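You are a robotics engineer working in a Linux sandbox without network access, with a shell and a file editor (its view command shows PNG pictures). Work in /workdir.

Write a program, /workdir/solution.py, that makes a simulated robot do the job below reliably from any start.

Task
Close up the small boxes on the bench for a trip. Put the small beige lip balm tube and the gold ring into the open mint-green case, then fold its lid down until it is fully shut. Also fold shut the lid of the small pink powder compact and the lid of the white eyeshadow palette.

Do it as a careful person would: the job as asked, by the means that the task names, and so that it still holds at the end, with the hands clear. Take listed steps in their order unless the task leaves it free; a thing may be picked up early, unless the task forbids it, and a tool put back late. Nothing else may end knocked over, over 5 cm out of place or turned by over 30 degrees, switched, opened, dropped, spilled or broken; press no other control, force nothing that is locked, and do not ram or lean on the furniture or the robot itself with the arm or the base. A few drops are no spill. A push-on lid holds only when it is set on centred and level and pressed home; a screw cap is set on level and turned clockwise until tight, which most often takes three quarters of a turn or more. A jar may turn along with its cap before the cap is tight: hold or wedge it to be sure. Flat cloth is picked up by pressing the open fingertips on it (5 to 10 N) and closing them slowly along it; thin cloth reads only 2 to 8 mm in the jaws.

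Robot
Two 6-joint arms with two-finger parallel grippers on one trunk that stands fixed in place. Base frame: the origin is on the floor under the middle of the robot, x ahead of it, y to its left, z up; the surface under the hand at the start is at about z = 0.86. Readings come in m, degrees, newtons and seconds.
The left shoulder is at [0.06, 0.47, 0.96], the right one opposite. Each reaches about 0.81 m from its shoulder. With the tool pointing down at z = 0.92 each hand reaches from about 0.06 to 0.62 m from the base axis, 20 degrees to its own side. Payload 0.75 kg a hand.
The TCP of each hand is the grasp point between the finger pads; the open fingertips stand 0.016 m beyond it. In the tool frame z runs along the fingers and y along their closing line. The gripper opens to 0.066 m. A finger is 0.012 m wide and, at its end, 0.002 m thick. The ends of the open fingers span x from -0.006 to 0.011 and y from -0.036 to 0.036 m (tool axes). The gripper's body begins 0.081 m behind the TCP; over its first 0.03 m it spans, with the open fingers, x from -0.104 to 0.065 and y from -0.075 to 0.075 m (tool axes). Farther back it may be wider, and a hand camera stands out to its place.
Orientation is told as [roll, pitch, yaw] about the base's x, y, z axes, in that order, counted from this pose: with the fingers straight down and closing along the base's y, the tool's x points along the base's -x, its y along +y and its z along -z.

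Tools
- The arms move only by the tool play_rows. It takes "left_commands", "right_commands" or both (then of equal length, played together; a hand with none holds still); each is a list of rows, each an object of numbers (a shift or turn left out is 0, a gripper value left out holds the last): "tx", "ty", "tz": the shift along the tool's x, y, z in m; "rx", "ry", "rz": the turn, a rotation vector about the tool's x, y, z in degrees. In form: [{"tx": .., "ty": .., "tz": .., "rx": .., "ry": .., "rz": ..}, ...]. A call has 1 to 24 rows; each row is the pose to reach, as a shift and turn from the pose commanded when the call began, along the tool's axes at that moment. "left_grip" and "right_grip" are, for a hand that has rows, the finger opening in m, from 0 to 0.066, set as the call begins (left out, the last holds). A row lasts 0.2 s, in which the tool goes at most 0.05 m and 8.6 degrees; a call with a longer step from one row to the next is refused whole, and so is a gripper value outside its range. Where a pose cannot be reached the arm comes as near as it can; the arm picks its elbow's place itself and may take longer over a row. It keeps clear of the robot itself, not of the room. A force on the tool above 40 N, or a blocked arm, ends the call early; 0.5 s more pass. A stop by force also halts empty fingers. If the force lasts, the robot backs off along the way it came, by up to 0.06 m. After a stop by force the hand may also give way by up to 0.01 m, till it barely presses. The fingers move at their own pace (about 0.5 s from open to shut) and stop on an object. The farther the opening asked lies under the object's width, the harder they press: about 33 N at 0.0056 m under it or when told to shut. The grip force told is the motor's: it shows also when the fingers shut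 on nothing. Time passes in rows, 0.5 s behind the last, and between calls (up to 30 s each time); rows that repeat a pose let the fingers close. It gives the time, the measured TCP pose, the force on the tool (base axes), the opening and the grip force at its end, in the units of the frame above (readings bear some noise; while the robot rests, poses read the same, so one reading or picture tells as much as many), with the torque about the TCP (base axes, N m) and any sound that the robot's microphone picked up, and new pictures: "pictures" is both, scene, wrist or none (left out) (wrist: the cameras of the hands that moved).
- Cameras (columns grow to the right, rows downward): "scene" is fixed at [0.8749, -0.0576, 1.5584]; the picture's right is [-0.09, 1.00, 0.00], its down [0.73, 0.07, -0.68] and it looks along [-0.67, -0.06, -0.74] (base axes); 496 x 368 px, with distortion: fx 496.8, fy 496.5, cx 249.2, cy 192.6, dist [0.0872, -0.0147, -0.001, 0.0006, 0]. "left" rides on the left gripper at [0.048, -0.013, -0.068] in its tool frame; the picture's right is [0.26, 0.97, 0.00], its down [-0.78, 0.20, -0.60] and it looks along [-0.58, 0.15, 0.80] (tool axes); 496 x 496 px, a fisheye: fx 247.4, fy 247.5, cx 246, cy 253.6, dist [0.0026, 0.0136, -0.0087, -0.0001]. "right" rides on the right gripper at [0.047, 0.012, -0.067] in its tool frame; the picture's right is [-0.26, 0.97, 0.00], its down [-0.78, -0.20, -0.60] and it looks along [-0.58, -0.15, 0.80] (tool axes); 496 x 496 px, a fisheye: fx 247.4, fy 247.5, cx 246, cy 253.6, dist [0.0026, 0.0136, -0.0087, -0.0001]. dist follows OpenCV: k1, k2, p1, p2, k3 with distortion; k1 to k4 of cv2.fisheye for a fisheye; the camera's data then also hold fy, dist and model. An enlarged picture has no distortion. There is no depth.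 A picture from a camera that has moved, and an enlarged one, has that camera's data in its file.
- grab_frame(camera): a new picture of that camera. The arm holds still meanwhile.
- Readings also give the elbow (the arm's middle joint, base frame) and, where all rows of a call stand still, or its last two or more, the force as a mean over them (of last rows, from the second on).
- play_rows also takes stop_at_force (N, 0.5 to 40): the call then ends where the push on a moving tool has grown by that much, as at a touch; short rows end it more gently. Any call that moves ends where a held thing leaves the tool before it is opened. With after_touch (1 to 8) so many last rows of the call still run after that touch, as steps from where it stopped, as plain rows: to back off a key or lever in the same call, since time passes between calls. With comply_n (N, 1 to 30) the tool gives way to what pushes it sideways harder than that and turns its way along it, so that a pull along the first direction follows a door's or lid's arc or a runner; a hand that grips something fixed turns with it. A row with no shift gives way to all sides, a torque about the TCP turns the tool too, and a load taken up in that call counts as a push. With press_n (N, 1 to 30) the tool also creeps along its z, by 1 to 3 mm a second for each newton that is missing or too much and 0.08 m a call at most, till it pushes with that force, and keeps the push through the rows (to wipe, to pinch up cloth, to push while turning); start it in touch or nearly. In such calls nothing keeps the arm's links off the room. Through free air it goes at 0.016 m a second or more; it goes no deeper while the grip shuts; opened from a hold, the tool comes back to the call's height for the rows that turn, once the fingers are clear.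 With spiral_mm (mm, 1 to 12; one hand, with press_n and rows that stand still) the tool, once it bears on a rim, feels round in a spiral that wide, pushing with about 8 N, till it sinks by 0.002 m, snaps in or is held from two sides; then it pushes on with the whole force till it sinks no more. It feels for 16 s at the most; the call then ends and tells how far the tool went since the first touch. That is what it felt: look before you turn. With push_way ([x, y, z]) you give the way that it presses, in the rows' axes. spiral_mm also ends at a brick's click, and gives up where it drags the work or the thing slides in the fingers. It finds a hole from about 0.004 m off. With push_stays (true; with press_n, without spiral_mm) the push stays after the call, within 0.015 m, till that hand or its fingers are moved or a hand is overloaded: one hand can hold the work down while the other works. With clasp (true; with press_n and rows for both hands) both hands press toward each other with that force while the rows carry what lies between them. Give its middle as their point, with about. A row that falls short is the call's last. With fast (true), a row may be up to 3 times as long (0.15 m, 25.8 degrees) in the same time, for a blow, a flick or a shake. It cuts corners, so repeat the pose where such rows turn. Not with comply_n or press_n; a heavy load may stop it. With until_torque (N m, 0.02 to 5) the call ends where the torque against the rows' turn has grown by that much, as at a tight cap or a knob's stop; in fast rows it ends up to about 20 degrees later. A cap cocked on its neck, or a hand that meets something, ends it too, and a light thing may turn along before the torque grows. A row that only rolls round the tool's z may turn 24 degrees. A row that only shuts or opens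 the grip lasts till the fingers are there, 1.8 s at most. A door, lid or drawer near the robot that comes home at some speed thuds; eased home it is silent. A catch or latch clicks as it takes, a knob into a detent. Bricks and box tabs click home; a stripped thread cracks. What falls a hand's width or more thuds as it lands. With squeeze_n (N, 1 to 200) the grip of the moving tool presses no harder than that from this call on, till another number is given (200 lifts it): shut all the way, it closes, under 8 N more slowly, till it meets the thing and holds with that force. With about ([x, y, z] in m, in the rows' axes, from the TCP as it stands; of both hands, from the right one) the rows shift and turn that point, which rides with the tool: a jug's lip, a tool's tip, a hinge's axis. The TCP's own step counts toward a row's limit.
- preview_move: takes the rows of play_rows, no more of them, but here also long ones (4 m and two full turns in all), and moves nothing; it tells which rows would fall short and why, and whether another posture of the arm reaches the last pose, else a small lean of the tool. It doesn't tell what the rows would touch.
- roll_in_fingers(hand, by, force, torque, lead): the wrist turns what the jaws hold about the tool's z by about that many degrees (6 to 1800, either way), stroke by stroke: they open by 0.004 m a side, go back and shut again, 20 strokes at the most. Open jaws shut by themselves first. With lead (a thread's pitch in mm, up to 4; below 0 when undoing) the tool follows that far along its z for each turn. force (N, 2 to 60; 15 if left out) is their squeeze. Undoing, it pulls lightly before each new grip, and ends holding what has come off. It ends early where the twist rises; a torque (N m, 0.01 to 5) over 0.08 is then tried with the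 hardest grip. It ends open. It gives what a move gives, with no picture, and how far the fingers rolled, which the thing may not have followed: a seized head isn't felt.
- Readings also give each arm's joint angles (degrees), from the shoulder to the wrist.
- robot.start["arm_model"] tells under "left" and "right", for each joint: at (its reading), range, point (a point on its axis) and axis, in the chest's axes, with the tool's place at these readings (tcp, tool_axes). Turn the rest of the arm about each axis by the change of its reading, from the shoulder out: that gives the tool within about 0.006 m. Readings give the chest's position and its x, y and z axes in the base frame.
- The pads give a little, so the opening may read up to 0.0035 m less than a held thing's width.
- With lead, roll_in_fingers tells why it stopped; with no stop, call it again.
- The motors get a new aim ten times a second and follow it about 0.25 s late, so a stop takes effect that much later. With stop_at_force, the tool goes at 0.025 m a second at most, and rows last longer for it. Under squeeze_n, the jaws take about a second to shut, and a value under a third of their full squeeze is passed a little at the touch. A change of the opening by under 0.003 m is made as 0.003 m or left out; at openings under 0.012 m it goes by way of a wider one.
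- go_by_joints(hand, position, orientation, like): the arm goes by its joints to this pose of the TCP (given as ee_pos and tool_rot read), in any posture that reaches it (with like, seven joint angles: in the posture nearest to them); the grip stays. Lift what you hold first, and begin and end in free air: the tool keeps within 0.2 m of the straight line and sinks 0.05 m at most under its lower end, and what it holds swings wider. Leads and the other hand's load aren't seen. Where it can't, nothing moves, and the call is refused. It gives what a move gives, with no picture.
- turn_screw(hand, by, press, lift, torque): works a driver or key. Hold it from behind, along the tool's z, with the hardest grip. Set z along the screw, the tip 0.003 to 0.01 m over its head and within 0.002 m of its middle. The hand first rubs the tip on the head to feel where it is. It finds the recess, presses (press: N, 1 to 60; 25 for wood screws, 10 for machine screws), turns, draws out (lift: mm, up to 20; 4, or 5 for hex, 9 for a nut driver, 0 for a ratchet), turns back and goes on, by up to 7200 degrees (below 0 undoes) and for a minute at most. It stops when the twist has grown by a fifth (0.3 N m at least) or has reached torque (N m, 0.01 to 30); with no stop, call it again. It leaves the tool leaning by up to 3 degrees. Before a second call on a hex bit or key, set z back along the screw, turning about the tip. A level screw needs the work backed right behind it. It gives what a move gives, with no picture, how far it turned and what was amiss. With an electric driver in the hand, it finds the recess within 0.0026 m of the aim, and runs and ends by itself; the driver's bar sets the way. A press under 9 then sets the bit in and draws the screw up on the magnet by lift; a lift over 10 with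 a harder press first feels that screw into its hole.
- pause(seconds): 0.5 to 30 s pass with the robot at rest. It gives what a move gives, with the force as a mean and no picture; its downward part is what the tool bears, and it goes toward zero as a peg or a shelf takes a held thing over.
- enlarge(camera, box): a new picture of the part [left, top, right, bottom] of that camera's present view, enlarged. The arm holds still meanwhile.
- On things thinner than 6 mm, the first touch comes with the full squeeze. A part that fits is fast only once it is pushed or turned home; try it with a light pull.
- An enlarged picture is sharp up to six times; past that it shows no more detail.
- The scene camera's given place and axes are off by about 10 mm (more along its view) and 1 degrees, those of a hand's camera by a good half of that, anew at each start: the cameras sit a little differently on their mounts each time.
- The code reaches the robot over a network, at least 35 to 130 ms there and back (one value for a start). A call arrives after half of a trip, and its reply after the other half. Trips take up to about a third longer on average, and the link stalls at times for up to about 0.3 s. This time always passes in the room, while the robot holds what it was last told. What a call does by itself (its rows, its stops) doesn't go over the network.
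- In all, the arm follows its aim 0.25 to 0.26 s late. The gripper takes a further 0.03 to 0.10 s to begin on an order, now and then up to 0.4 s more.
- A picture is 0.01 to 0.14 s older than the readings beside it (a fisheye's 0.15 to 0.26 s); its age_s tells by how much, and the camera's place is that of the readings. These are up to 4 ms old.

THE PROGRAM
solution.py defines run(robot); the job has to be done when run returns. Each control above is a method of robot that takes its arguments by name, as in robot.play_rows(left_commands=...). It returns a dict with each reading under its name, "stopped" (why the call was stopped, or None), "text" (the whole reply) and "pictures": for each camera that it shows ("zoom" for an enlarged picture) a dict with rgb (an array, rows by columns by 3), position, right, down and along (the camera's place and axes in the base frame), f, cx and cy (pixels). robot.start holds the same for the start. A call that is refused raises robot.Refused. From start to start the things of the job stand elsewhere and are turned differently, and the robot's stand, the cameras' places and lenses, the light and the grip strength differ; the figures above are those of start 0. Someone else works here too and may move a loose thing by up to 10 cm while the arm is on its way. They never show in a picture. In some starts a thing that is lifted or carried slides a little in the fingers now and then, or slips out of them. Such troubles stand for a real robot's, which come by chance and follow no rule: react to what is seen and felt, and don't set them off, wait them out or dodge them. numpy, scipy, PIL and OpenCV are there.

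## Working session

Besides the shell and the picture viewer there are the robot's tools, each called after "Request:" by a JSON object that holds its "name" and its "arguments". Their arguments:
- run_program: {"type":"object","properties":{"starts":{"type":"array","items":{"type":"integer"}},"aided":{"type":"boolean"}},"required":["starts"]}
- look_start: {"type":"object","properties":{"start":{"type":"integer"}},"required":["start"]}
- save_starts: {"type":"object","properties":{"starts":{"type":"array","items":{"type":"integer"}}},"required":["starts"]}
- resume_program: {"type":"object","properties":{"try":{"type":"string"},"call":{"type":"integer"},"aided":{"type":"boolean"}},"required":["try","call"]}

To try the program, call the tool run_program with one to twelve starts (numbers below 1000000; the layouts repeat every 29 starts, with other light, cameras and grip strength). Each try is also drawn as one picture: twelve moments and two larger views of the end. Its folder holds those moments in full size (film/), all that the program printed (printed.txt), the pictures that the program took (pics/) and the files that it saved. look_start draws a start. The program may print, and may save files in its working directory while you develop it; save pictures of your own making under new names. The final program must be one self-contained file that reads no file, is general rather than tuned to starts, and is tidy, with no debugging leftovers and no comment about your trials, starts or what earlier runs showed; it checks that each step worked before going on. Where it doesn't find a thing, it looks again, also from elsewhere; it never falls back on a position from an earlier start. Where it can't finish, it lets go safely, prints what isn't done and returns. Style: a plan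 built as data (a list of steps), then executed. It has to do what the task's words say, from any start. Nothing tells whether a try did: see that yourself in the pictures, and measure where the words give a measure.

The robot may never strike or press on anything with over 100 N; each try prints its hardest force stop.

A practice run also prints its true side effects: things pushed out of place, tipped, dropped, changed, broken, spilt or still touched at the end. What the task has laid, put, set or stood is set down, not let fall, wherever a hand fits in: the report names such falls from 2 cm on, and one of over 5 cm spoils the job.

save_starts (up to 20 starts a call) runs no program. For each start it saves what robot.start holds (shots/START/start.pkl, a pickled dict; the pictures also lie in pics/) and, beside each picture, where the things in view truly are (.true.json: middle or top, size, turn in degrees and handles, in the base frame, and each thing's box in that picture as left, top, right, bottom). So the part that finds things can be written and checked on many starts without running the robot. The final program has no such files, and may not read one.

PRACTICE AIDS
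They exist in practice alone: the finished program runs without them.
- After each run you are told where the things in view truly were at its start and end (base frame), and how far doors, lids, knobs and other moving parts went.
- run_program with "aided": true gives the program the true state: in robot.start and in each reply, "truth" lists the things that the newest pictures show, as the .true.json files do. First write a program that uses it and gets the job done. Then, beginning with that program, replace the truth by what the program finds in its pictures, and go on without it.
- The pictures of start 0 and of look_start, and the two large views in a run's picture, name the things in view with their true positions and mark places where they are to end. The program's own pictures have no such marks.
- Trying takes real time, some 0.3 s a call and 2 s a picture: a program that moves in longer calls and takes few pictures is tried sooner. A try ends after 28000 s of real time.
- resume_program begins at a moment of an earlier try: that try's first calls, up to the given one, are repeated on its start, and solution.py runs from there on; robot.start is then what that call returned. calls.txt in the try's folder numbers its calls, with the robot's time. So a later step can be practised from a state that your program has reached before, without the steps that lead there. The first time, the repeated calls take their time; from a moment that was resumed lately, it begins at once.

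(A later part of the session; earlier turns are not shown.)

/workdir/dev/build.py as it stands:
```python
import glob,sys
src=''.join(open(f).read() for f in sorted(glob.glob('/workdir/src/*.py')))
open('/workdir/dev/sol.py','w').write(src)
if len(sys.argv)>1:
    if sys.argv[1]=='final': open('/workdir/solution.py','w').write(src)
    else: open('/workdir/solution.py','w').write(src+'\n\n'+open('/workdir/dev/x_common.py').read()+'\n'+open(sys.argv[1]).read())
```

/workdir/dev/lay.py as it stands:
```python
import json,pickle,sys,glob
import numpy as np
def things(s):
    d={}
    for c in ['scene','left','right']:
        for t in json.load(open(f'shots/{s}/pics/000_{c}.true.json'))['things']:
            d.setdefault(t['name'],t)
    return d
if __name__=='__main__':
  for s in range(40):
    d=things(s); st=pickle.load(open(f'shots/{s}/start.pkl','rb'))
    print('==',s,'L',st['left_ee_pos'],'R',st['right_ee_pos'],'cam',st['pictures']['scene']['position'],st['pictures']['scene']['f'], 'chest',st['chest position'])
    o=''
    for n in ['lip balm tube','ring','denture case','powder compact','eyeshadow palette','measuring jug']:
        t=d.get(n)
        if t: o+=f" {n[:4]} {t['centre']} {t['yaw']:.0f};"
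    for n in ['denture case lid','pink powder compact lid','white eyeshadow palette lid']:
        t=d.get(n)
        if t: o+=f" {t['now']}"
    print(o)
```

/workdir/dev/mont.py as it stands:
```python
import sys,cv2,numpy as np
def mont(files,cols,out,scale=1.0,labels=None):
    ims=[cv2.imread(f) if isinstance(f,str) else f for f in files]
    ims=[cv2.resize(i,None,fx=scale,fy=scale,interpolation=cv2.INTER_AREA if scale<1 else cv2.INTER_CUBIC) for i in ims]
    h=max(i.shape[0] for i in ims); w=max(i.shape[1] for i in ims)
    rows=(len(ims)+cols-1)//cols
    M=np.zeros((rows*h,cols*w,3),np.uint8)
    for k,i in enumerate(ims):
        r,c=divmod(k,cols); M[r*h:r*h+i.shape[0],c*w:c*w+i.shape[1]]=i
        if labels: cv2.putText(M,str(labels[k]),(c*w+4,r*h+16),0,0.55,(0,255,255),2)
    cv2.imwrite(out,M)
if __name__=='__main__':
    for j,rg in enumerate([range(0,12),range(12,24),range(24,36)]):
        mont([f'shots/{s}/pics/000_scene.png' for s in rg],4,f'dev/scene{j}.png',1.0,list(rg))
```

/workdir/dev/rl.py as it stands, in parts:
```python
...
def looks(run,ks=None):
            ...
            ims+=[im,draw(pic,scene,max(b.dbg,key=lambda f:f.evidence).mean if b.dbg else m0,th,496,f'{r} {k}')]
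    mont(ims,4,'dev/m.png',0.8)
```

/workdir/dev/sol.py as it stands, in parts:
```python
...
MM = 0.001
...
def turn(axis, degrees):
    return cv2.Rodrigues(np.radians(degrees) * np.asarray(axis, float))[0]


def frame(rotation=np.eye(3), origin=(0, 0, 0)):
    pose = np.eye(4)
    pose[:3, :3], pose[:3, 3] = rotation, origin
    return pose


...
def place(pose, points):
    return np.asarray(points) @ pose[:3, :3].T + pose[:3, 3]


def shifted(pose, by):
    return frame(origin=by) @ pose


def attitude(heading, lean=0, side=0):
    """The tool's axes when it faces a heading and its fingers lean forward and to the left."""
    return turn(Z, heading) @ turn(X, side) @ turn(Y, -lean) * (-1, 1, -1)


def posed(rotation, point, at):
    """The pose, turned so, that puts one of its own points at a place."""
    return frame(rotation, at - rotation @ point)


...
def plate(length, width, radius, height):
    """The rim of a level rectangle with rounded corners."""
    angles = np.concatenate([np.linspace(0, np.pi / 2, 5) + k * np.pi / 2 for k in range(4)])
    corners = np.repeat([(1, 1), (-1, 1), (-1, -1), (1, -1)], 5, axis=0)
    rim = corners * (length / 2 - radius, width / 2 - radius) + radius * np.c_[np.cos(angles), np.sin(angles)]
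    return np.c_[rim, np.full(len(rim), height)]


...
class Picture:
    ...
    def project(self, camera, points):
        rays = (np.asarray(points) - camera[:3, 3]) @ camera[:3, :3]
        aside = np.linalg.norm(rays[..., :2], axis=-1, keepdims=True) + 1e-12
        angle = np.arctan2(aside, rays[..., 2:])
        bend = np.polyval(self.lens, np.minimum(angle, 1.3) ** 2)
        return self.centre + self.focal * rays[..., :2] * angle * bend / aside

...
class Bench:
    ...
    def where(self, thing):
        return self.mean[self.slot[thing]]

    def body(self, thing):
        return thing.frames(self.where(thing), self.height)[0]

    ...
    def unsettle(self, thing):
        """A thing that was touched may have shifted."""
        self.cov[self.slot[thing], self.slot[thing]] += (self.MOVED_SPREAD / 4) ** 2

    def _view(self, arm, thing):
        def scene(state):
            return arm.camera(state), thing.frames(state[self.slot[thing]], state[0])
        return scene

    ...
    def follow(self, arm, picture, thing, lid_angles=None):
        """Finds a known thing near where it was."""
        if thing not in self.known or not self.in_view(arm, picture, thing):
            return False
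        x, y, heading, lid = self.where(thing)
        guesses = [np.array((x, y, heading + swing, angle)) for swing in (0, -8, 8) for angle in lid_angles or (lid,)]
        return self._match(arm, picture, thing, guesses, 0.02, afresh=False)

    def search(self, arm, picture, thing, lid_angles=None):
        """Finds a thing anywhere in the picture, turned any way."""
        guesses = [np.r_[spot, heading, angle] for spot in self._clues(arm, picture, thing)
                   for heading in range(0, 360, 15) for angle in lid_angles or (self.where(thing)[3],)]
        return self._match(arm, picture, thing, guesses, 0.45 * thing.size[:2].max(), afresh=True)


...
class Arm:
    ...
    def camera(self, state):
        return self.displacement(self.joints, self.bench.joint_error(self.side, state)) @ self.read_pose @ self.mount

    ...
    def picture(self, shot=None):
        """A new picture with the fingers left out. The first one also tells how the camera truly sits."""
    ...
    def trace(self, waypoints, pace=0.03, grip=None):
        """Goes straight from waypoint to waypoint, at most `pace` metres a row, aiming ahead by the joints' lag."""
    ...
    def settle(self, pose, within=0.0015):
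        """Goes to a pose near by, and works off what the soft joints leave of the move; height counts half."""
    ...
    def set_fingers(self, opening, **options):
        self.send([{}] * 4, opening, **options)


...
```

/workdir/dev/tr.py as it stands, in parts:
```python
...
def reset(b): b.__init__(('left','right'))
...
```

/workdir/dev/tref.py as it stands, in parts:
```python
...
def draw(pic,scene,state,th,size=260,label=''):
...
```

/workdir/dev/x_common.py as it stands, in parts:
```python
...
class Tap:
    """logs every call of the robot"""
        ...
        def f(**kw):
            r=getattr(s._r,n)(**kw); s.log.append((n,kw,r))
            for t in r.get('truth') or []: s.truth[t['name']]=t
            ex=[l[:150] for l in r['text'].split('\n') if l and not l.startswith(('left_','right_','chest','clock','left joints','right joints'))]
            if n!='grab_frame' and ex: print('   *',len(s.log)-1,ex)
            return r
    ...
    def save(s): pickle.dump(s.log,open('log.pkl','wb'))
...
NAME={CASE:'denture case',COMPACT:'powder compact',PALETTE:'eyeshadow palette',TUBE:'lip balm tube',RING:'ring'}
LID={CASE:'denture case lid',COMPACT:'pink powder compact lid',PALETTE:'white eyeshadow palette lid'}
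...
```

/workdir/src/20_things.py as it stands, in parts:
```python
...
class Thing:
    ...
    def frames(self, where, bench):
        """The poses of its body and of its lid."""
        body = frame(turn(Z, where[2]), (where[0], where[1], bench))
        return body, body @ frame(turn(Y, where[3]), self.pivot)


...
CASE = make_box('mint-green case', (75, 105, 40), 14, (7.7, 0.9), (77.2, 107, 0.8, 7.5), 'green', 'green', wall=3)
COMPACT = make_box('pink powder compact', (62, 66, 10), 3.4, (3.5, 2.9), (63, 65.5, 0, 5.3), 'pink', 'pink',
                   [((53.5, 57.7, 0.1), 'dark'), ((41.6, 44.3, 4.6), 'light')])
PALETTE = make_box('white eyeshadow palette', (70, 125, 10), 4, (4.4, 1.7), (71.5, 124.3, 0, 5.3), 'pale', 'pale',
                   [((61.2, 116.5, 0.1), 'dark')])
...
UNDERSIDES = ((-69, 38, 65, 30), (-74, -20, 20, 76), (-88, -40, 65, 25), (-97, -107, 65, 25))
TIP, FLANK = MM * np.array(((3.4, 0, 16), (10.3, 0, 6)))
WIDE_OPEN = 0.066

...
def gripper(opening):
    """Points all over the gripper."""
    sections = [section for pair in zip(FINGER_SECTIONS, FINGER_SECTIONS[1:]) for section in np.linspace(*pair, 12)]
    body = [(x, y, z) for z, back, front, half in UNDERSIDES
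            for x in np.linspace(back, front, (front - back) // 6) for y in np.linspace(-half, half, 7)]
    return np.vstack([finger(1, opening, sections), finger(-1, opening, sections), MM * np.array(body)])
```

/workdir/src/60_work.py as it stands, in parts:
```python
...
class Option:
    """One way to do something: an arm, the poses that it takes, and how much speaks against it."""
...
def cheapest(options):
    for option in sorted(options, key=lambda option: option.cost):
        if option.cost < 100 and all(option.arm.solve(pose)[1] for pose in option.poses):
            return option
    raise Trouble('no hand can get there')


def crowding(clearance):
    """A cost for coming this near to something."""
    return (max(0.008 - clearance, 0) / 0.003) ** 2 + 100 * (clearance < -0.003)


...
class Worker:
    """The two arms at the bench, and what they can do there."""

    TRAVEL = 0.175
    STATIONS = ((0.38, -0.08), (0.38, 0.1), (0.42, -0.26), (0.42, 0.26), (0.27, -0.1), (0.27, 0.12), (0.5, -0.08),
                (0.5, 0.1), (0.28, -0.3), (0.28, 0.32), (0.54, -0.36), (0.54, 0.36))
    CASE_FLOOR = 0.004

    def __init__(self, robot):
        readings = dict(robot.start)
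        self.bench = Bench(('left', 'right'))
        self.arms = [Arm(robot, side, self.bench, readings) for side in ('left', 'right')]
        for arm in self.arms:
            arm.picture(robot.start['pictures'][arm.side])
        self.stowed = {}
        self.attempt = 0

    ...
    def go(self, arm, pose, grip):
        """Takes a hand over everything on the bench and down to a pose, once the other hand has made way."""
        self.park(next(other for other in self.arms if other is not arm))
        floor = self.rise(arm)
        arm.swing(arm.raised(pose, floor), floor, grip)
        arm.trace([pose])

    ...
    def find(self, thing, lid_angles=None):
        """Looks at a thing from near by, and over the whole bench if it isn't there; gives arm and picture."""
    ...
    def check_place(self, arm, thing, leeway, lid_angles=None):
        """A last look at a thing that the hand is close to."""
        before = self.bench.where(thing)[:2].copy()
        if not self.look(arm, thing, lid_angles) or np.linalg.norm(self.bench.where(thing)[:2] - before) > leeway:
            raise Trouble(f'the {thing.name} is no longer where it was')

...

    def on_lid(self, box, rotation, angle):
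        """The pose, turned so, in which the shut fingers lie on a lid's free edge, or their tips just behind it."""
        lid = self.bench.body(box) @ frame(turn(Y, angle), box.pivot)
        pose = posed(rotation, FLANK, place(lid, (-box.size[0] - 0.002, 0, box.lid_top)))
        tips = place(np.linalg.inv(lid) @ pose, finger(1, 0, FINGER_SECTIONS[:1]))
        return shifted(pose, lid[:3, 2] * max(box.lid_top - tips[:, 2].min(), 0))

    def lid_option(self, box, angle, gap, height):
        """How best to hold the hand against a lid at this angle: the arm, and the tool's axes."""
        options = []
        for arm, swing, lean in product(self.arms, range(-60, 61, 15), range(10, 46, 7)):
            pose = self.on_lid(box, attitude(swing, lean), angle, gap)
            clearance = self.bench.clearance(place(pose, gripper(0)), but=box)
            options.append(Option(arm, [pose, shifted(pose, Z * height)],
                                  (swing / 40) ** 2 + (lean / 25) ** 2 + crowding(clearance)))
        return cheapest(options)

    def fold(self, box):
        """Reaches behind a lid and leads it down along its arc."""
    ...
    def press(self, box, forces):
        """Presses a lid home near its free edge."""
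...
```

Request:
{"name": "run_program", "arguments": {"starts": [3], "aided": true}}

```text
start 3: the program ran to its end; ended at 40 s after 38 calls; force stops 0; side effects: compact was pushed out of place; picture: runs/016_start3/film.png
truly, at the start (base frame, m): lip balm tube middle [0.3, -0.082, 0.87], turned -90.0 degrees; denture case middle [0.4, 0.0, 0.88], turned -90.0 degrees; ring middle [0.308, 0.08, 0.863], turned -90.0 degrees; denture case lid middle [0.448, 0.0, 0.938], turned to 100.0 degrees (shut 0.0, open 105.0); pink powder compact lid middle [0.439, -0.2, 0.901], turned to 100.0 degrees (shut 0.0, open 115.0); white eyeshadow palette lid middle [0.444, 0.2, 0.905], turned to 100.0 degrees (shut 0.0, open 115.0); powder compact middle [0.4, -0.2, 0.865], turned -90.0 degrees; eyeshadow palette middle [0.4, 0.2, 0.865], turned -90.0 degrees; measuring jug middle [0.568, -0.07, 0.925], turned -120.0 degrees; straightening brush middle [0.549, 0.175, 0.877], turned -84.0 degrees; straightening brush switch middle [0.544, 0.23, 0.89], slid to 0.0 (shut 0.0, open 0.012); gel brush middle [0.525, -0.245, 0.865], turned -86.0 degrees; honey wax tin middle [0.621, -0.244, 0.89], turned -110.0 degrees; pendant middle [0.655, 0.11, 0.864], turned 82.0 degrees
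truly, at the end (base frame, m): lip balm tube middle [0.3, -0.082, 0.87], turned -90.0 degrees; denture case middle [0.4, 0.0, 0.88], turned -90.0 degrees; ring middle [0.308, 0.08, 0.863], turned -90.0 degrees; denture case lid middle [0.448, 0.0, 0.938], turned to 100.0 degrees (shut 0.0, open 105.0); pink powder compact lid middle [0.308, -0.203, 0.899], turned to 111.4 degrees (shut 0.0, open 115.0); white eyeshadow palette lid middle [0.444, 0.2, 0.905], turned to 100.0 degrees (shut 0.0, open 115.0); powder compact middle [0.263, -0.204, 0.865], turned -89.0 degrees; measuring jug middle [0.568, -0.07, 0.925], turned -120.0 degrees; honey wax tin middle [0.621, -0.244, 0.89], turned -110.0 degrees; nail tip stand middle [0.55, -0.42, 0.873], turned -90.0 degrees; eyeshadow palette middle [0.4, 0.2, 0.865], turned -90.0 degrees; buffing bit middle [0.553, -0.505, 0.871], turned to 0.0 degrees (shut 0.0, open 360.0); curling wand middle [0.545, 0.535, 0.877], turned 93.0 degrees; straightening brush switch middle [0.544, 0.23, 0.89], slid to 0.0 (shut 0.0, open 0.012); straightening brush middle [0.549, 0.175, 0.877], turned -84.0 degrees; pendant middle [0.655, 0.11, 0.864], turned 82.0 degrees
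truly, parts that move: denture case lid turns from 0 (shut) to 105 (open) degrees: 100 at the start, 100 to 100 on the way, 100 at the end; pink powder compact lid turns from 0 (shut) to 115 (open) degrees: 100 at the start, 100 to 115 on the way, 111.4 at the end; white eyeshadow palette lid turns from 0 (shut) to 115 (open) degrees: 100 at the start, 100 to 100 on the way, 100 at the end; straightening brush switch slides from 0 (shut) to 12 (open) mm: 0 at the start, 0 to 0 on the way, 0 at the end; buffing bit turns from 0 (shut) to 360 (open) degrees: 0 at the start, 0 to 0 on the way, 0 at the end
[4] look right pink pow ok h0.4 |pow 4 -5 h-1 lid 100.0/100.0 |lip 7 -4 h-91 |rin 10 -7 h-179
[7] look right pink pow ok h-0.2 |pow 4 -5 h-1 lid 99.8/100.0
[11] look right pink pow ok h0.2 |pow 3 -4 h-0 lid 99.6/100.0
plan 100 lid 102.5 moved [-2.  0.  0.] -90.0 off [0.6 1.1 0.8]
plan 90 lid 109.9 moved [-21.  -1.   0.] -90.0 off [-1.1 -0.7 -3.6]
plan 80 lid 109.5 moved [-25.  -1.   0.] -90.0 off [ 0.6 -0.6  0.5]
plan 71 lid 109.9 moved [-38.  -1.   0.] -90.0 off [ 0.3 -0.2  0.4]
plan 61 lid 115.0 moved [-55.  -1.   0.] -90.0 off [-0.7  0.1  0.9]
plan 52 lid 115.0 moved [-71.  -1.   4.] -90.0 off [-0.2 -0.5  1.1]
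plan 42 lid 115.0 moved [-89.  -2.  10.] -90.0 off [-0.6 -0.8 -0.2]
plan 33 lid 115.0 moved [-101.   -1.   14.] -89.0 off [ 0.4  0.7 -0.9]
plan 23 lid 115.0 moved [-109.   -1.   17.] -90.0 off [-0.3 -0.1  0.6]
plan 14 lid 115.0 moved [-114.   -1.   20.] -89.0 off [ 0.5  1.3 -0.7]
plan 4 lid 115.0 moved [-117.   -2.   21.] -89.0 off [0.8 0.2 2.2]
111.4
```

```bash
cd /workdir
python3 - <<'E'
p='src/60_work.py'; s=open(p).read()
a=s.index("    def on_lid("); b=s.index("    def lid_option(")
s=s[:a]+'''    def astride(self, box, angle, heading, lean, depth=0.02):
        """The pose, facing along the hinge, in which the fingers reach down both faces of a lid."""
        lid = self.bench.body(box) @ frame(turn(Y, angle), box.pivot)
        rotation = attitude(self.bench.where(box)[2] + heading, lean, np.sign(heading) * (angle - 98))
        along = -np.sign(heading) * (box.size[1] / 2 - 0.03)
        return posed(rotation, TIP, place(lid, (depth - box.size[0], along, box.lid_top / 2)))

    def tilt(self, box):
        """Leads a lid past the upright between the fingers, so that a light box cannot slide off before it."""
        angle, options = self.bench.where(box)[3], {}
        for arm, heading, lean in product(self.arms, (90, -90), (10, 20, 30, 40)):
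            poses = [self.astride(box, *how) for how in ((angle, heading, lean, -0.025), (angle, heading, lean),
                                                         (self.TILTED, heading, lean))]
            clearance = min(self.bench.clearance(place(pose, gripper(0.03)), but=box) for pose in poses)
            options[arm, heading, lean] = Option(arm, poses, (lean / 20) ** 2 + crowding(clearance))
        choice = cheapest(options.values())
        arm, *how = next(key for key, option in options.items() if option is choice)
        self.go(arm, choice.poses[0], WIDE_OPEN)
        self.check_place(arm, box, 0.02)
        angle = self.bench.where(box)[3]
        arm.set_fingers(0.03)
        arm.settle(self.astride(box, angle, *how, -0.01), within=0.003)
        arm.settle(self.astride(box, angle, *how), within=0.002)
        self.note('astride', arm, self.astride(box, angle, *how))
        arm.set_fingers(box.lid_top + 0.001)
        self.note('narrow', arm, self.astride(box, angle, *how))
        for angles in np.array_split(np.linspace(angle, self.TILTED, 8), 2):
            arm.trace([self.astride(box, angle, *how) for angle in angles], pace=0.007)
            self.note('tilt', arm, self.astride(box, angles[-1], *how))
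        arm.set_fingers(0.03)
        arm.trace([self.astride(box, self.TILTED, *how, -0.025)], pace=0.012)
        self.bench.mean[self.bench.slot[box][3]] = self.TILTED
        self.bench.unsettle(box)

    def on_lid(self, box, rotation, angle, gap=0.0):
        """The pose, turned so, in which the shut fingers just touch the back of a lid near its free edge."""
        lid = self.bench.body(box) @ frame(turn(Y, angle), box.pivot)
        pose = posed(rotation, TIP, place(lid, (0.012 - box.size[0], 0, box.lid_top)))
        points = place(np.linalg.inv(lid) @ pose, gripper(0))
        over_lid = (points[:, 0] > -box.size[0] - 0.003) & (np.abs(points[:, 1]) < box.size[1] / 2)
        return shifted(pose, lid[:3, 2] * (box.lid_top + gap - points[over_lid, 2].min()))

'''+s[b:]
s=s.replace("    CASE_FLOOR = 0.004\n","    CASE_FLOOR = 0.004\n    TILTED = 60\n")
s=s.replace("attitude(swing, lean), angle, gap)","attitude(self.bench.where(box)[2] + swing, lean), angle, gap)")
open(p,'w').write(s)
p='src/20_things.py'; s=open(p).read()
s=s.replace("TIP, FLANK = MM * np.array(((3.4, 0, 16), (10.3, 0, 6)))\n","TIP = MM * np.array((3.4, 0, 16))\n")
open(p,'w').write(s)
E
cat > dev/x4.py <<'E'
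class Watch(Noisy):
    box=None
    def note(s,tag,arm,pose):
        robot=s.tap; robot.grab_frame(camera='scene'); t=robot.truth[NAME[s.box]]; p=np.array(t['centre'])*1000
        if s.p0 is None: s.p0=p
        print(f'  [{len(robot.log)-1}]',tag,arm.side[0],'lid',robot.truth[LID[s.box]]['now'],'moved',(p-s.p0).round(0),t['yaw'],'off',((arm.pose-pose)[:3,3]*1000).round(1),'open',arm.opening)
def run(robot):
    robot=Tap(robot); w=Watch(robot)
    try:
        for box in (COMPACT,PALETTE,CASE):
            w.box=box; w.p0=None
            w.find(box); w.tilt(box); w.fold(box); w.press(box,(8,12,16)); w.find(box)
    finally: robot.save()
E
python3 dev/build.py dev/x4.py; python3 dev/lay.py 2>&1 | tail -32 | cut -c1-200
```

```text
== 24 L [0.2841, 0.0594, 1.0854] R [0.2582, -0.1328, 1.1203] cam [ 0.331  -0.6706  1.4031] 488.3 chest [0.0001, 0.0001, 0.96]
 lip  [0.35, -0.132, 0.87] -90; ring [0.358, 0.03, 0.863] -90; dent [0.45, -0.05, 0.88] -90; powd [0.45, -0.25, 0.865] -90; eyes [0.45, 0.15, 0.865] -90; meas [0.618, -0.12, 0.925] -120; 100.0 100.0 1
== 25 L [0.2738, 0.096, 1.0863] R [0.2927, -0.1998, 1.1171] cam [ 0.3826 -0.6393  1.4442] 463.6 chest [-0.0, -0.0001, 0.96]
 lip  [0.35, -0.132, 0.87] -90; ring [0.358, 0.03, 0.863] -90; dent [0.45, -0.05, 0.88] -90; powd [0.45, -0.25, 0.865] -90; eyes [0.45, 0.15, 0.865] -90; meas [0.618, -0.12, 0.925] -120; 100.0 100.0 1
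== 26 L [0.2683, 0.1107, 1.0857] R [0.2759, -0.09, 1.0861] cam [-0.1963 -0.5039  1.3749] 502.7 chest [0.0, -0.0001, 0.96]
 lip  [0.25, -0.082, 0.87] -90; ring [0.258, 0.08, 0.863] -90; dent [0.35, 0.0, 0.88] -90; powd [0.35, -0.2, 0.865] -90; eyes [0.35, 0.2, 0.865] -90; meas [0.518, -0.071, 0.925] -120; 100.0 100.0 100.
== 27 L [0.3019, 0.1855, 1.087] R [0.2744, -0.0933, 1.1192] cam [ 0.8172 -0.0977  1.5401] 478.2 chest [0.0, 0.0001, 0.9601]
 lip  [0.35, -0.032, 0.87] -90; ring [0.358, 0.13, 0.863] -90; dent [0.45, 0.05, 0.88] -90; powd [0.45, -0.15, 0.865] -90; eyes [0.45, 0.25, 0.865] -90; meas [0.618, -0.02, 0.925] -120; 100.0 100.0 10
== 28 L [0.2758, 0.0895, 1.0861] R [0.3067, -0.1771, 1.1183] cam [ 0.6662 -0.1822  1.5837] 453.5 chest [-0.0, 0.0001, 0.9599]
 lip  [0.25, -0.132, 0.87] -90; ring [0.258, 0.03, 0.863] -90; dent [0.35, -0.05, 0.88] -90; powd [0.35, -0.25, 0.865] -90; eyes [0.35, 0.15, 0.865] -90; meas [0.518, -0.121, 0.925] -120; 100.0 100.0 
== 29 L [0.2806, 0.077, 1.0855] R [0.3005, -0.1869, 1.0874] cam [ 0.9037 -0.0439  1.5282] 499.4 chest [-0.0001, -0.0001, 0.9599]
 lip  [0.4, -0.182, 0.87] -90; ring [0.408, -0.02, 0.863] -90; dent [0.5, -0.1, 0.88] -90; powd [0.5, -0.3, 0.865] -90; eyes [0.5, 0.1, 0.865] -90; meas [0.668, -0.171, 0.925] -120; 100.0 100.0 100.0
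== 30 L [0.2871, 0.0445, 1.0852] R [0.2783, -0.2193, 1.1456] cam [0.7641 0.1418 1.4863] 491.4 chest [0.0002, -0.0, 0.9599]
 lip  [0.25, -0.182, 0.87] -90; ring [0.258, -0.02, 0.863] -90; dent [0.35, -0.1, 0.88] -90; powd [0.35, -0.3, 0.865] -90; eyes [0.35, 0.1, 0.865] -90; meas [0.518, -0.17, 0.925] -120; 100.0 100.0 100
== 31 L [0.2739, 0.0964, 1.0853] R [0.27, -0.1058, 1.086] cam [ 0.4112 -0.4248  1.581 ] 417.3 chest [-0.0001, -0.0, 0.96]
 lip  [0.25, -0.082, 0.87] -90; ring [0.258, 0.08, 0.863] -90; dent [0.35, 0.0, 0.88] -90; powd [0.35, -0.2, 0.865] -90; eyes [0.35, 0.2, 0.865] -90; meas [0.518, -0.07, 0.925] -120; 100.0 100.0 100.0
== 32 L [0.2709, 0.1043, 1.1116] R [0.276, -0.0899, 1.1075] cam [ 0.7453 -0.1888  1.5301] 452.6 chest [0.0, 0.0, 0.96]
 lip  [0.3, -0.082, 0.87] -90; ring [0.308, 0.08, 0.863] -90; dent [0.4, 0.0, 0.88] -90; powd [0.4, -0.2, 0.865] -90; eyes [0.4, 0.2, 0.865] -90; meas [0.568, -0.07, 0.925] -120; 100.0 100.0 100.0
== 33 L [0.2647, 0.119, 1.1318] R [0.2709, -0.1034, 1.0863] cam [-0.2043 -0.4366  1.4475] 502.7 chest [0.0, 0.0001, 0.9601]
 lip  [0.25, -0.082, 0.87] -90; ring [0.258, 0.08, 0.863] -90; dent [0.35, 0.0, 0.88] -90; powd [0.35, -0.2, 0.865] -90; eyes [0.35, 0.2, 0.865] -90; meas [0.518, -0.071, 0.925] -120; 100.0 100.0 100.
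== 34 L [0.2834, 0.0637, 1.0855] R [0.2614, -0.126, 1.0871] cam [ 0.7376 -0.295   1.5628] 429.5 chest [-0.0, 0.0001, 0.9599]
 lip  [0.35, -0.132, 0.87] -90; ring [0.358, 0.03, 0.863] -90; dent [0.45, -0.05, 0.88] -90; powd [0.45, -0.25, 0.865] -90; eyes [0.45, 0.15, 0.865] -90; meas [0.618, -0.12, 0.925] -120; 100.0 100.0 1
== 35 L [0.2729, 0.0991, 1.0863] R [0.3131, -0.1655, 1.1113] cam [-0.1863 -0.3328  1.5779] 502.7 chest [-0.0001, 0.0, 0.96]
 lip  [0.25, -0.132, 0.87] -90; ring [0.258, 0.03, 0.863] -90; dent [0.35, -0.05, 0.88] -90; powd [0.35, -0.25, 0.865] -90; eyes [0.35, 0.15, 0.865] -90; meas [0.518, -0.121, 0.925] -120; 100.0 100.0 
== 36 L [0.2644, 0.1198, 1.1225] R [0.2739, -0.0959, 1.0856] cam [ 0.8426 -0.1958  1.477 ] 468.1 chest [0.0001, -0.0, 0.9601]
 lip  [0.35, -0.082, 0.87] -90; ring [0.358, 0.08, 0.863] -90; dent [0.45, 0.0, 0.88] -90; powd [0.45, -0.2, 0.865] -90; eyes [0.45, 0.2, 0.865] -90; meas [0.618, -0.071, 0.925] -120; 100.0 100.0 100.
== 37 L [0.2809, 0.0746, 1.0852] R [0.2986, -0.1905, 1.1197] cam [ 0.7809 -0.3477  1.8946] 502.7 chest [0.0002, -0.0, 0.96]
 lip  [0.25, -0.132, 0.87] -90; ring [0.258, 0.03, 0.863] -90; dent [0.35, -0.05, 0.88] -90; powd [0.35, -0.25, 0.865] -90; eyes [0.35, 0.15, 0.865] -90; meas [0.518, -0.12, 0.925] -120; 100.0 100.0 1
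== 38 L [0.2767, 0.088, 1.086] R [0.312, -0.1675, 1.0863] cam [ 0.691  -0.4135  1.4391] 445.2 chest [0.0001, -0.0001, 0.9601]
 lip  [0.3, -0.082, 0.87] -90; ring [0.308, 0.08, 0.863] -90; dent [0.4, 0.0, 0.88] -90; powd [0.4, -0.2, 0.865] -90; eyes [0.4, 0.2, 0.865] -90; meas [0.568, -0.07, 0.925] -120; 100.0 100.0 100.0
== 39 L [0.2702, 0.1052, 1.0871] R [0.2571, -0.1334, 1.1333] cam [0.8372 0.3114 1.4009] 477.4 chest [-0.0001, 0.0001, 0.9598]
 lip  [0.35, -0.132, 0.87] -90; ring [0.358, 0.03, 0.863] -90; dent [0.45, -0.05, 0.88] -90; powd [0.45, -0.25, 0.865] -90; eyes [0.45, 0.15, 0.865] -90; meas [0.618, -0.12, 0.925] -120; 100.0 100.0 1
```

Request:
{"name": "run_program", "arguments": {"starts": [3], "aided": true}}

```text
start 3: the program ran to its end; ended at 233 s after 185 calls; force stops 0; side effects: none; picture: runs/017_start3/film.png
truly, at the start (base frame, m): lip balm tube middle [0.3, -0.082, 0.87], turned -90.0 degrees; denture case middle [0.4, 0.0, 0.88], turned -90.0 degrees; ring middle [0.308, 0.08, 0.863], turned -90.0 degrees; denture case lid middle [0.448, 0.0, 0.938], turned to 100.0 degrees (shut 0.0, open 105.0); pink powder compact lid middle [0.439, -0.2, 0.901], turned to 100.0 degrees (shut 0.0, open 115.0); white eyeshadow palette lid middle [0.444, 0.2, 0.905], turned to 100.0 degrees (shut 0.0, open 115.0); powder compact middle [0.4, -0.2, 0.865], turned -90.0 degrees; eyeshadow palette middle [0.4, 0.2, 0.865], turned -90.0 degrees; measuring jug middle [0.568, -0.07, 0.925], turned -120.0 degrees; straightening brush middle [0.549, 0.175, 0.877], turned -84.0 degrees; straightening brush switch middle [0.544, 0.23, 0.89], slid to 0.0 (shut 0.0, open 0.012); gel brush middle [0.525, -0.245, 0.865], turned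 -86.0 degrees; honey wax tin middle [0.621, -0.244, 0.89], turned -110.0 degrees; pendant middle [0.655, 0.11, 0.864], turned 82.0 degrees
truly, at the end (base frame, m): lip balm tube middle [0.3, -0.082, 0.87], turned -90.0 degrees; denture case middle [0.402, 0.002, 0.88], turned -89.0 degrees; ring middle [0.308, 0.08, 0.863], turned -90.0 degrees; denture case lid middle [0.401, 0.002, 0.904], turned to -0.0 degrees (shut 0.0, open 105.0); pink powder compact lid middle [0.397, -0.201, 0.873], turned to -0.0 degrees (shut 0.0, open 115.0); white eyeshadow palette lid middle [0.399, 0.198, 0.873], turned to -0.0 degrees (shut 0.0, open 115.0); powder compact middle [0.398, -0.201, 0.865], turned -89.0 degrees; measuring jug middle [0.568, -0.07, 0.925], turned -120.0 degrees; eyeshadow palette middle [0.4, 0.198, 0.865], turned -91.0 degrees; straightening brush middle [0.549, 0.175, 0.877], turned -84.0 degrees; gel brush middle [0.525, -0.245, 0.865], turned -86.0 degrees; straightening brush switch middle [0.544, 0.23, 0.89], slid to 0.0 (shut 0.0, open 0.012); pendant middle [0.655, 0.11, 0.864], turned 82.0 degrees; honey wax tin middle [0.621, -0.244, 0.89], turned -110.0 degrees; heated roller middle [0.67, 0.22, 0.891], turned -90.0 degrees; heated roller middle [0.65, 0.27, 0.891], turned -90.0 degrees
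truly, parts that move: denture case lid turns from 0 (shut) to 105 (open) degrees: 100 at the start, -0 to 100 on the way, -0 at the end; pink powder compact lid turns from 0 (shut) to 115 (open) degrees: 100 at the start, -0 to 100.2 on the way, -0 at the end; white eyeshadow palette lid turns from 0 (shut) to 115 (open) degrees: 100 at the start, -0 to 100.3 on the way, -0 at the end; straightening brush switch slides from 0 (shut) to 12 (open) mm: 0 at the start, 0 to 0 on the way, 0 at the end; buffing bit turns from 0 (shut) to 360 (open) degrees: 0 at the start, 0 to 0 on the way, 0 at the end; ultrasonic start button slides from 0 (shut) to 3 (open) mm: -0 at the start, -0 to -0 on the way, -0 at the end; roller heater switch slides from 0 (shut) to 12 (open) mm: 0 at the start, 0 to 0 on the way, 0 at the end; curling wand switch slides from 0 (shut) to 12 (open) mm: -0 at the start, -0 to -0 on the way, -0 at the end
|eye -3 -3 h-0 lid 100.0/100.0
  [81] astride l lid 100.0 moved [0. 0. 0.] -90.0 off [0.9 0.6 1.2] open 0.0301
  [83] narrow l lid 100.3 moved [1. 0. 0.] -91.0 off [2.9 0.7 1.3] open 0.0067
  [85] tilt l lid 82.1 moved [-1.  0.  1.] -91.0 off [-2.2  1.1 -2.8] open 0.0061
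  [87] tilt l lid 62.5 moved [ 1. -2.  3.] -91.0 off [2.2 0.3 0.4] open 0.0065
[93] look left white ey ok h-0.6 |eye -4 -1 h-1 lid 63.7/63.4
  [96] behind l lid 63.4 moved [ 0. -2.  0.] -91.0 off [ 0.9 -0.4  0.6] open 0.0
  [98] arc l lid 40.0 moved [ 0. -2.  0.] -91.0 off [-0.2  0.2 -1. ] open 0.0
  [100] arc l lid 19.0 moved [ 0. -2.  0.] -91.0 off [-1.5 -0.6 -0.5] open 0.0
  [102] arc l lid 3.1 moved [-1. -2.  0.] -91.0 off [ 1.7 -0.   3.6] open 0.0
[107] look left white ey ok h-0.7 |eye -5 -1 h-1 lid 3.2/3.2
  [112] touch l lid 2.7 moved [-1. -2.  0.] -91.0 off [-0.2 -0.7  2.7] open 0.0
  [114] press 8 l lid 2.5 moved [ 0. -2.  0.] -91.0 off [ 0.7 -1.2  2.2] open 0.0
  [116] press 12 l lid 2.2 moved [ 1. -3.  0.] -91.0 off [ 1.8 -1.9  2. ] open 0.0
  [118] press 16 l lid 1.9 moved [ 1. -3.  0.] -91.0 off [ 2.4 -2.3  1.6] open 0.0
   * 119 ['heard: click']
[123] look left white ey ok h-0.4 |eye -4 -4 h-0 lid -0.1/-0.0
[128] look right mint-gre ok h-0.5 |den -4 -1 h-0 lid 99.9/100.0
[132] look right mint-gre ok h-0.7 |den -3 -0 h0 lid 100.2/100.0
  [137] astride r lid 100.0 moved [0. 0. 0.] -90.0 off [ 0.1  0.5 -3.2] open 0.0295
  [139] narrow r lid 91.7 moved [6. 1. 0.] -91.0 off [-1.1  0.7 -0.6] open 0.0076
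  [141] tilt r lid 79.0 moved [5. 1. 2.] -89.0 off [-0.8  0.6  0.7] open 0.0077
  [143] tilt r lid 59.2 moved [ 4. -1.  3.] -90.0 off [ 0.1 -0.7  2. ] open 0.0079
[150] look left mint-gre ok h-0.6 |den -2 -0 h1 lid 59.5/59.0
  [155] behind l lid 59.0 moved [ 3. -1.  0.] -89.0 off [-0.1 -0.4 -1.5] open 0.0
  [157] arc l lid 35.7 moved [ 3. -1.  0.] -89.0 off [-0.7  1.2 -3.7] open 0.0
  [159] arc l lid 19.3 moved [ 3. -1.  0.] -89.0 off [ 0.5 -0.7 -1. ] open 0.0
  [161] arc l lid 2.8 moved [ 3. -1.  0.] -89.0 off [-0.3 -0.3  1.9] open 0.0
[167] look right mint-gre ok h-0.5 |den -1 2 h1 lid 3.5/2.9
  [174] touch r lid 2.1 moved [4. 2. 0.] -90.0 off [0.9 1.2 4.9] open 0.0
  [176] press 8 r lid 1.8 moved [5. 3. 0.] -90.0 off [1.2 1.5 4.7] open 0.0
   * 177 ['heard: click']
  [178] press 12 r lid -0.0 moved [6. 4. 0.] -90.0 off [1.8 2.5 2.3] open 0.0
  [180] press 16 r lid -0.0 moved [7. 5. 0.] -90.0 off [2.7 3.2 2.1] open 0.0
[185] look right mint-gre ok h-0.3 |den -4 -0 h1 lid 0.5/-0.0
```

```bash
cd /workdir; head -28 runs/017_start3/printed.txt
```

```text
[4] look right pink pow ok h0.2 |den 7 -4 h-0 lid 98.8/100.0 |pow 5 -4 h-1 lid 100.1/100.0 |lip 6 -3 h-91 |rin 10 -5 h179
[7] look right pink pow ok h-0.3 |pow 5 -3 h-1 lid 99.7/100.0
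[10] look right pink pow ok h-0.7 |pow 5 -3 h-1 lid 99.8/100.0
  [15] astride r lid 100.0 moved [0. 0. 0.] -90.0 off [0.4 0.3 0.3] open 0.0301
  [17] narrow r lid 100.2 moved [1. 0. 0.] -90.0 off [ 0.4  0.4 -0.3] open 0.0067
  [19] tilt r lid 83.5 moved [-1.  0.  1.] -89.0 off [-1.2 -0.  -1.9] open 0.0061
  [21] tilt r lid 60.8 moved [ 0. -2.  2.] -90.0 off [ 1.5 -1.   0.8] open 0.0061
[27] look right pink pow ok h-1.0 |pow 4 -4 h-1 lid 60.4/61.0
  [30] behind r lid 61.0 moved [-1. -2.  0.] -90.0 off [-0.2  0.4  3.6] open 0.0
  [32] arc r lid 37.7 moved [-1. -2.  0.] -90.0 off [ 1.  -1.3 -3.4] open 0.0
  [34] arc r lid 21.0 moved [-3. -2.  0.] -90.0 off [-2.2  0.9  1.4] open 0.0
  [36] arc r lid 3.5 moved [-3. -2.  0.] -90.0 off [ 1.4 -0.2  3.2] open 0.0
[41] look right pink pow ok h-1.2 |pow 4 -3 h-0 lid 4.7/3.6
  [49] touch r lid 2.7 moved [-4. -3.  0.] -89.0 off [-1.6  1.   5.7] open 0.0
  [51] press 8 r lid 2.3 moved [-3. -2.  0.] -89.0 off [-1.   1.2  5.2] open 0.0
   * 52 ['heard: click']
  [53] press 12 r lid -0.0 moved [-2. -1.  0.] -89.0 off [-0.3  2.2  2.8] open 0.0
  [55] press 16 r lid -0.0 moved [-1.  0.  0.] -89.0 off [0.8 2.9 2.8] open 0.0
[60] look right pink pow ok h-1.0 |pow 1 -6 h-0 lid -1.6/-0.0
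[64] look right white ey NO h-0.9
[68] look left white ey ok h-0.6 |eye 3 -5 h-1 lid 100.6/100.0
[71] look left white ey ok h-0.7 |eye -1 -3 h-0 lid 100.2/100.0
[75] look left white ey ok h-0.2 |eye -3 -3 h-0 lid 100.0/100.0
  [81] astride l lid 100.0 moved [0. 0. 0.] -90.0 off [0.9 0.6 1.2] open 0.0301
  [83] narrow l lid 100.3 moved [1. 0. 0.] -91.0 off [2.9 0.7 1.3] open 0.0067
  [85] tilt l lid 82.1 moved [-1.  0.  1.] -91.0 off [-2.2  1.1 -2.8] open 0.0061
  [87] tilt l lid 62.5 moved [ 1. -2.  3.] -91.0 off [2.2 0.3 0.4] open 0.0065
[93] look left white ey ok h-0.6 |eye -4 -1 h-1 lid 63.7/63.4
```

View /workdir/runs/017_start3/film.png

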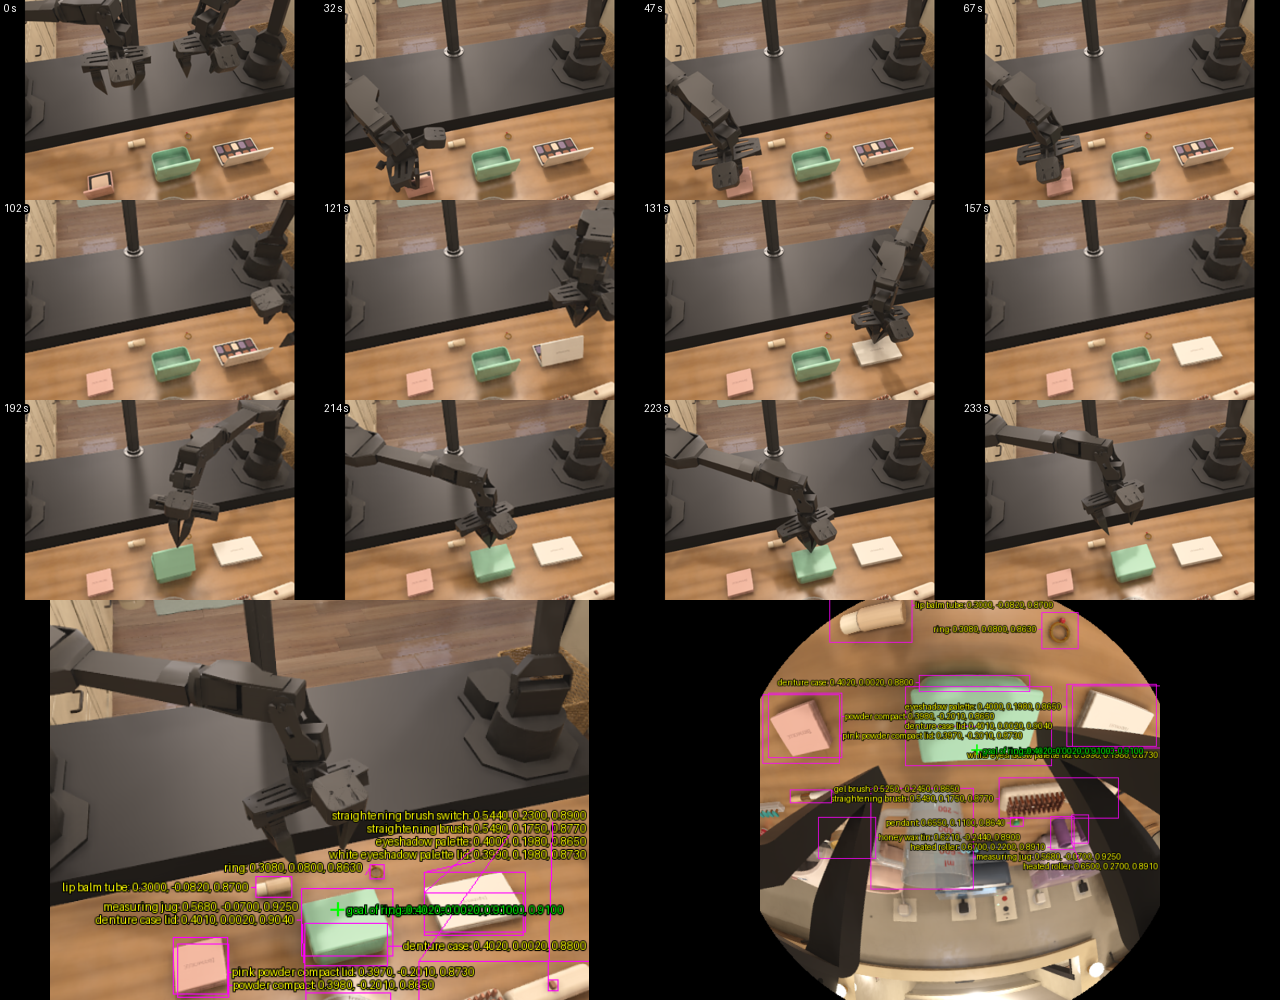

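```bash
cd /workdir; python3 - <<'E'
import sys; sys.path.insert(0,'dev')
from rl import *
log=pickle.load(open('runs/017_start3/log.pkl','rb')); r=log[52][2]; print([k for k in r if not k.startswith(('left','right'))],r.get('heard')); print(log[53][2]['text'],list(log[53][2]))
ims=[]
for k,b,arm,pic,T,st in looks('runs/013_start3',(68,106)):
    b.follow(arm,pic,sol.CASE); cam=arm.camera(b.mean); p=pic.project(cam,sol.place(b.body(sol.CASE),sol.plate(.066,.096,.01,.04)))
    x0,y0=np.int32(p.min(0)-8); x1,y1=np.int32(p.max(0)+8)
    for a in (pic.rgb[...,::-1],128+200*pic.redness[...,None].repeat(3,2),128+200*pic.blueness[...,None].repeat(3,2)):
        a=np.uint8(np.clip(a,0,255)).copy(); cv2.polylines(a,[np.int32(p)],True,(0,0,255)); ims.append(cv2.resize(a[y0:y1,x0:x1],(450,300),interpolation=cv2.INTER_NEAREST))
    row=int(p[:,1].mean())-6; print(np.c_[pic.redness[row,x0:x1:4],pic.blueness[row,x0:x1:4]].T.round(2))
for run,kk in(('runs/007_start16',6),('runs/007_start11',14)):
  for k,b,arm,shot,T in frames(run):
    if k==kk:
        reset(b); pic=arm.picture(shot)
        if b.search(arm,pic,sol.RING): ims.append(cv2.resize(draw(pic,b._view(arm,sol.RING),b.mean,sol.RING,300),(450,300))); print([round(f.share,2) for f in b.dbg])
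        ims.append(cv2.resize(np.uint8(pic.rgb[...,::-1]),(450,300)))
mont(ims,3,'dev/m.png')
E
```

```text
['stopped', 'text', 'clock', 'chest position', 'chest axes', 'heard', 'truth', 'pictures'] click
taken ['stopped', 'text', 'taken', 'truth', 'pictures']
[[-0.   -0.22 -0.55 -0.61 -0.64 -0.62 -0.6  -0.6  -0.6  -0.61 -0.6  -0.6  -0.59 -0.57 -0.57 -0.57 -0.56 -0.56 -0.55 -0.54 -0.51 -0.22 -0.14 -0.13 -0.12 -0.12 -0.12 -0.35 -0.54 -0.55 -0.57 -0.61
  -0.6  -0.58 -0.56 -0.51 -0.12  0.04]
 [ 0.04  0.08  0.14  0.12  0.1   0.11  0.12  0.11  0.12  0.11  0.1   0.12  0.13  0.14  0.15  0.15  0.15  0.15  0.16  0.16  0.15  0.09  0.1   0.12  0.14  0.14  0.13  0.14  0.17  0.15  0.14  0.07
   0.06  0.07  0.1   0.16  0.04 -0.01]]
[[-0.05 -0.14 -0.51 -0.6  -0.65 -0.62 -0.61 -0.6  -0.6  -0.6  -0.61 -0.56 -0.45 -0.43 -0.49 -0.55 -0.56 -0.54 -0.55 -0.54 -0.53 -0.35 -0.17 -0.13 -0.13 -0.13 -0.12 -0.16 -0.5  -0.55 -0.56 -0.59
  -0.62 -0.61 -0.59 -0.56 -0.54 -0.15  0.03]
 [ 0.09  0.08  0.16  0.11  0.09  0.1   0.1   0.11  0.11  0.11  0.11  0.04 -0.1  -0.11 -0.01  0.13  0.15  0.16  0.16  0.16  0.16  0.11  0.09  0.11  0.13  0.14  0.13  0.14  0.16  0.15  0.15  0.11
   0.07  0.06  0.07  0.08  0.14  0.05 -0.03]]
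[np.float64(0.67), np.float64(0.65), np.float64(0.67), np.float64(0.69), np.float64(0.48), np.float64(0.48)]
```

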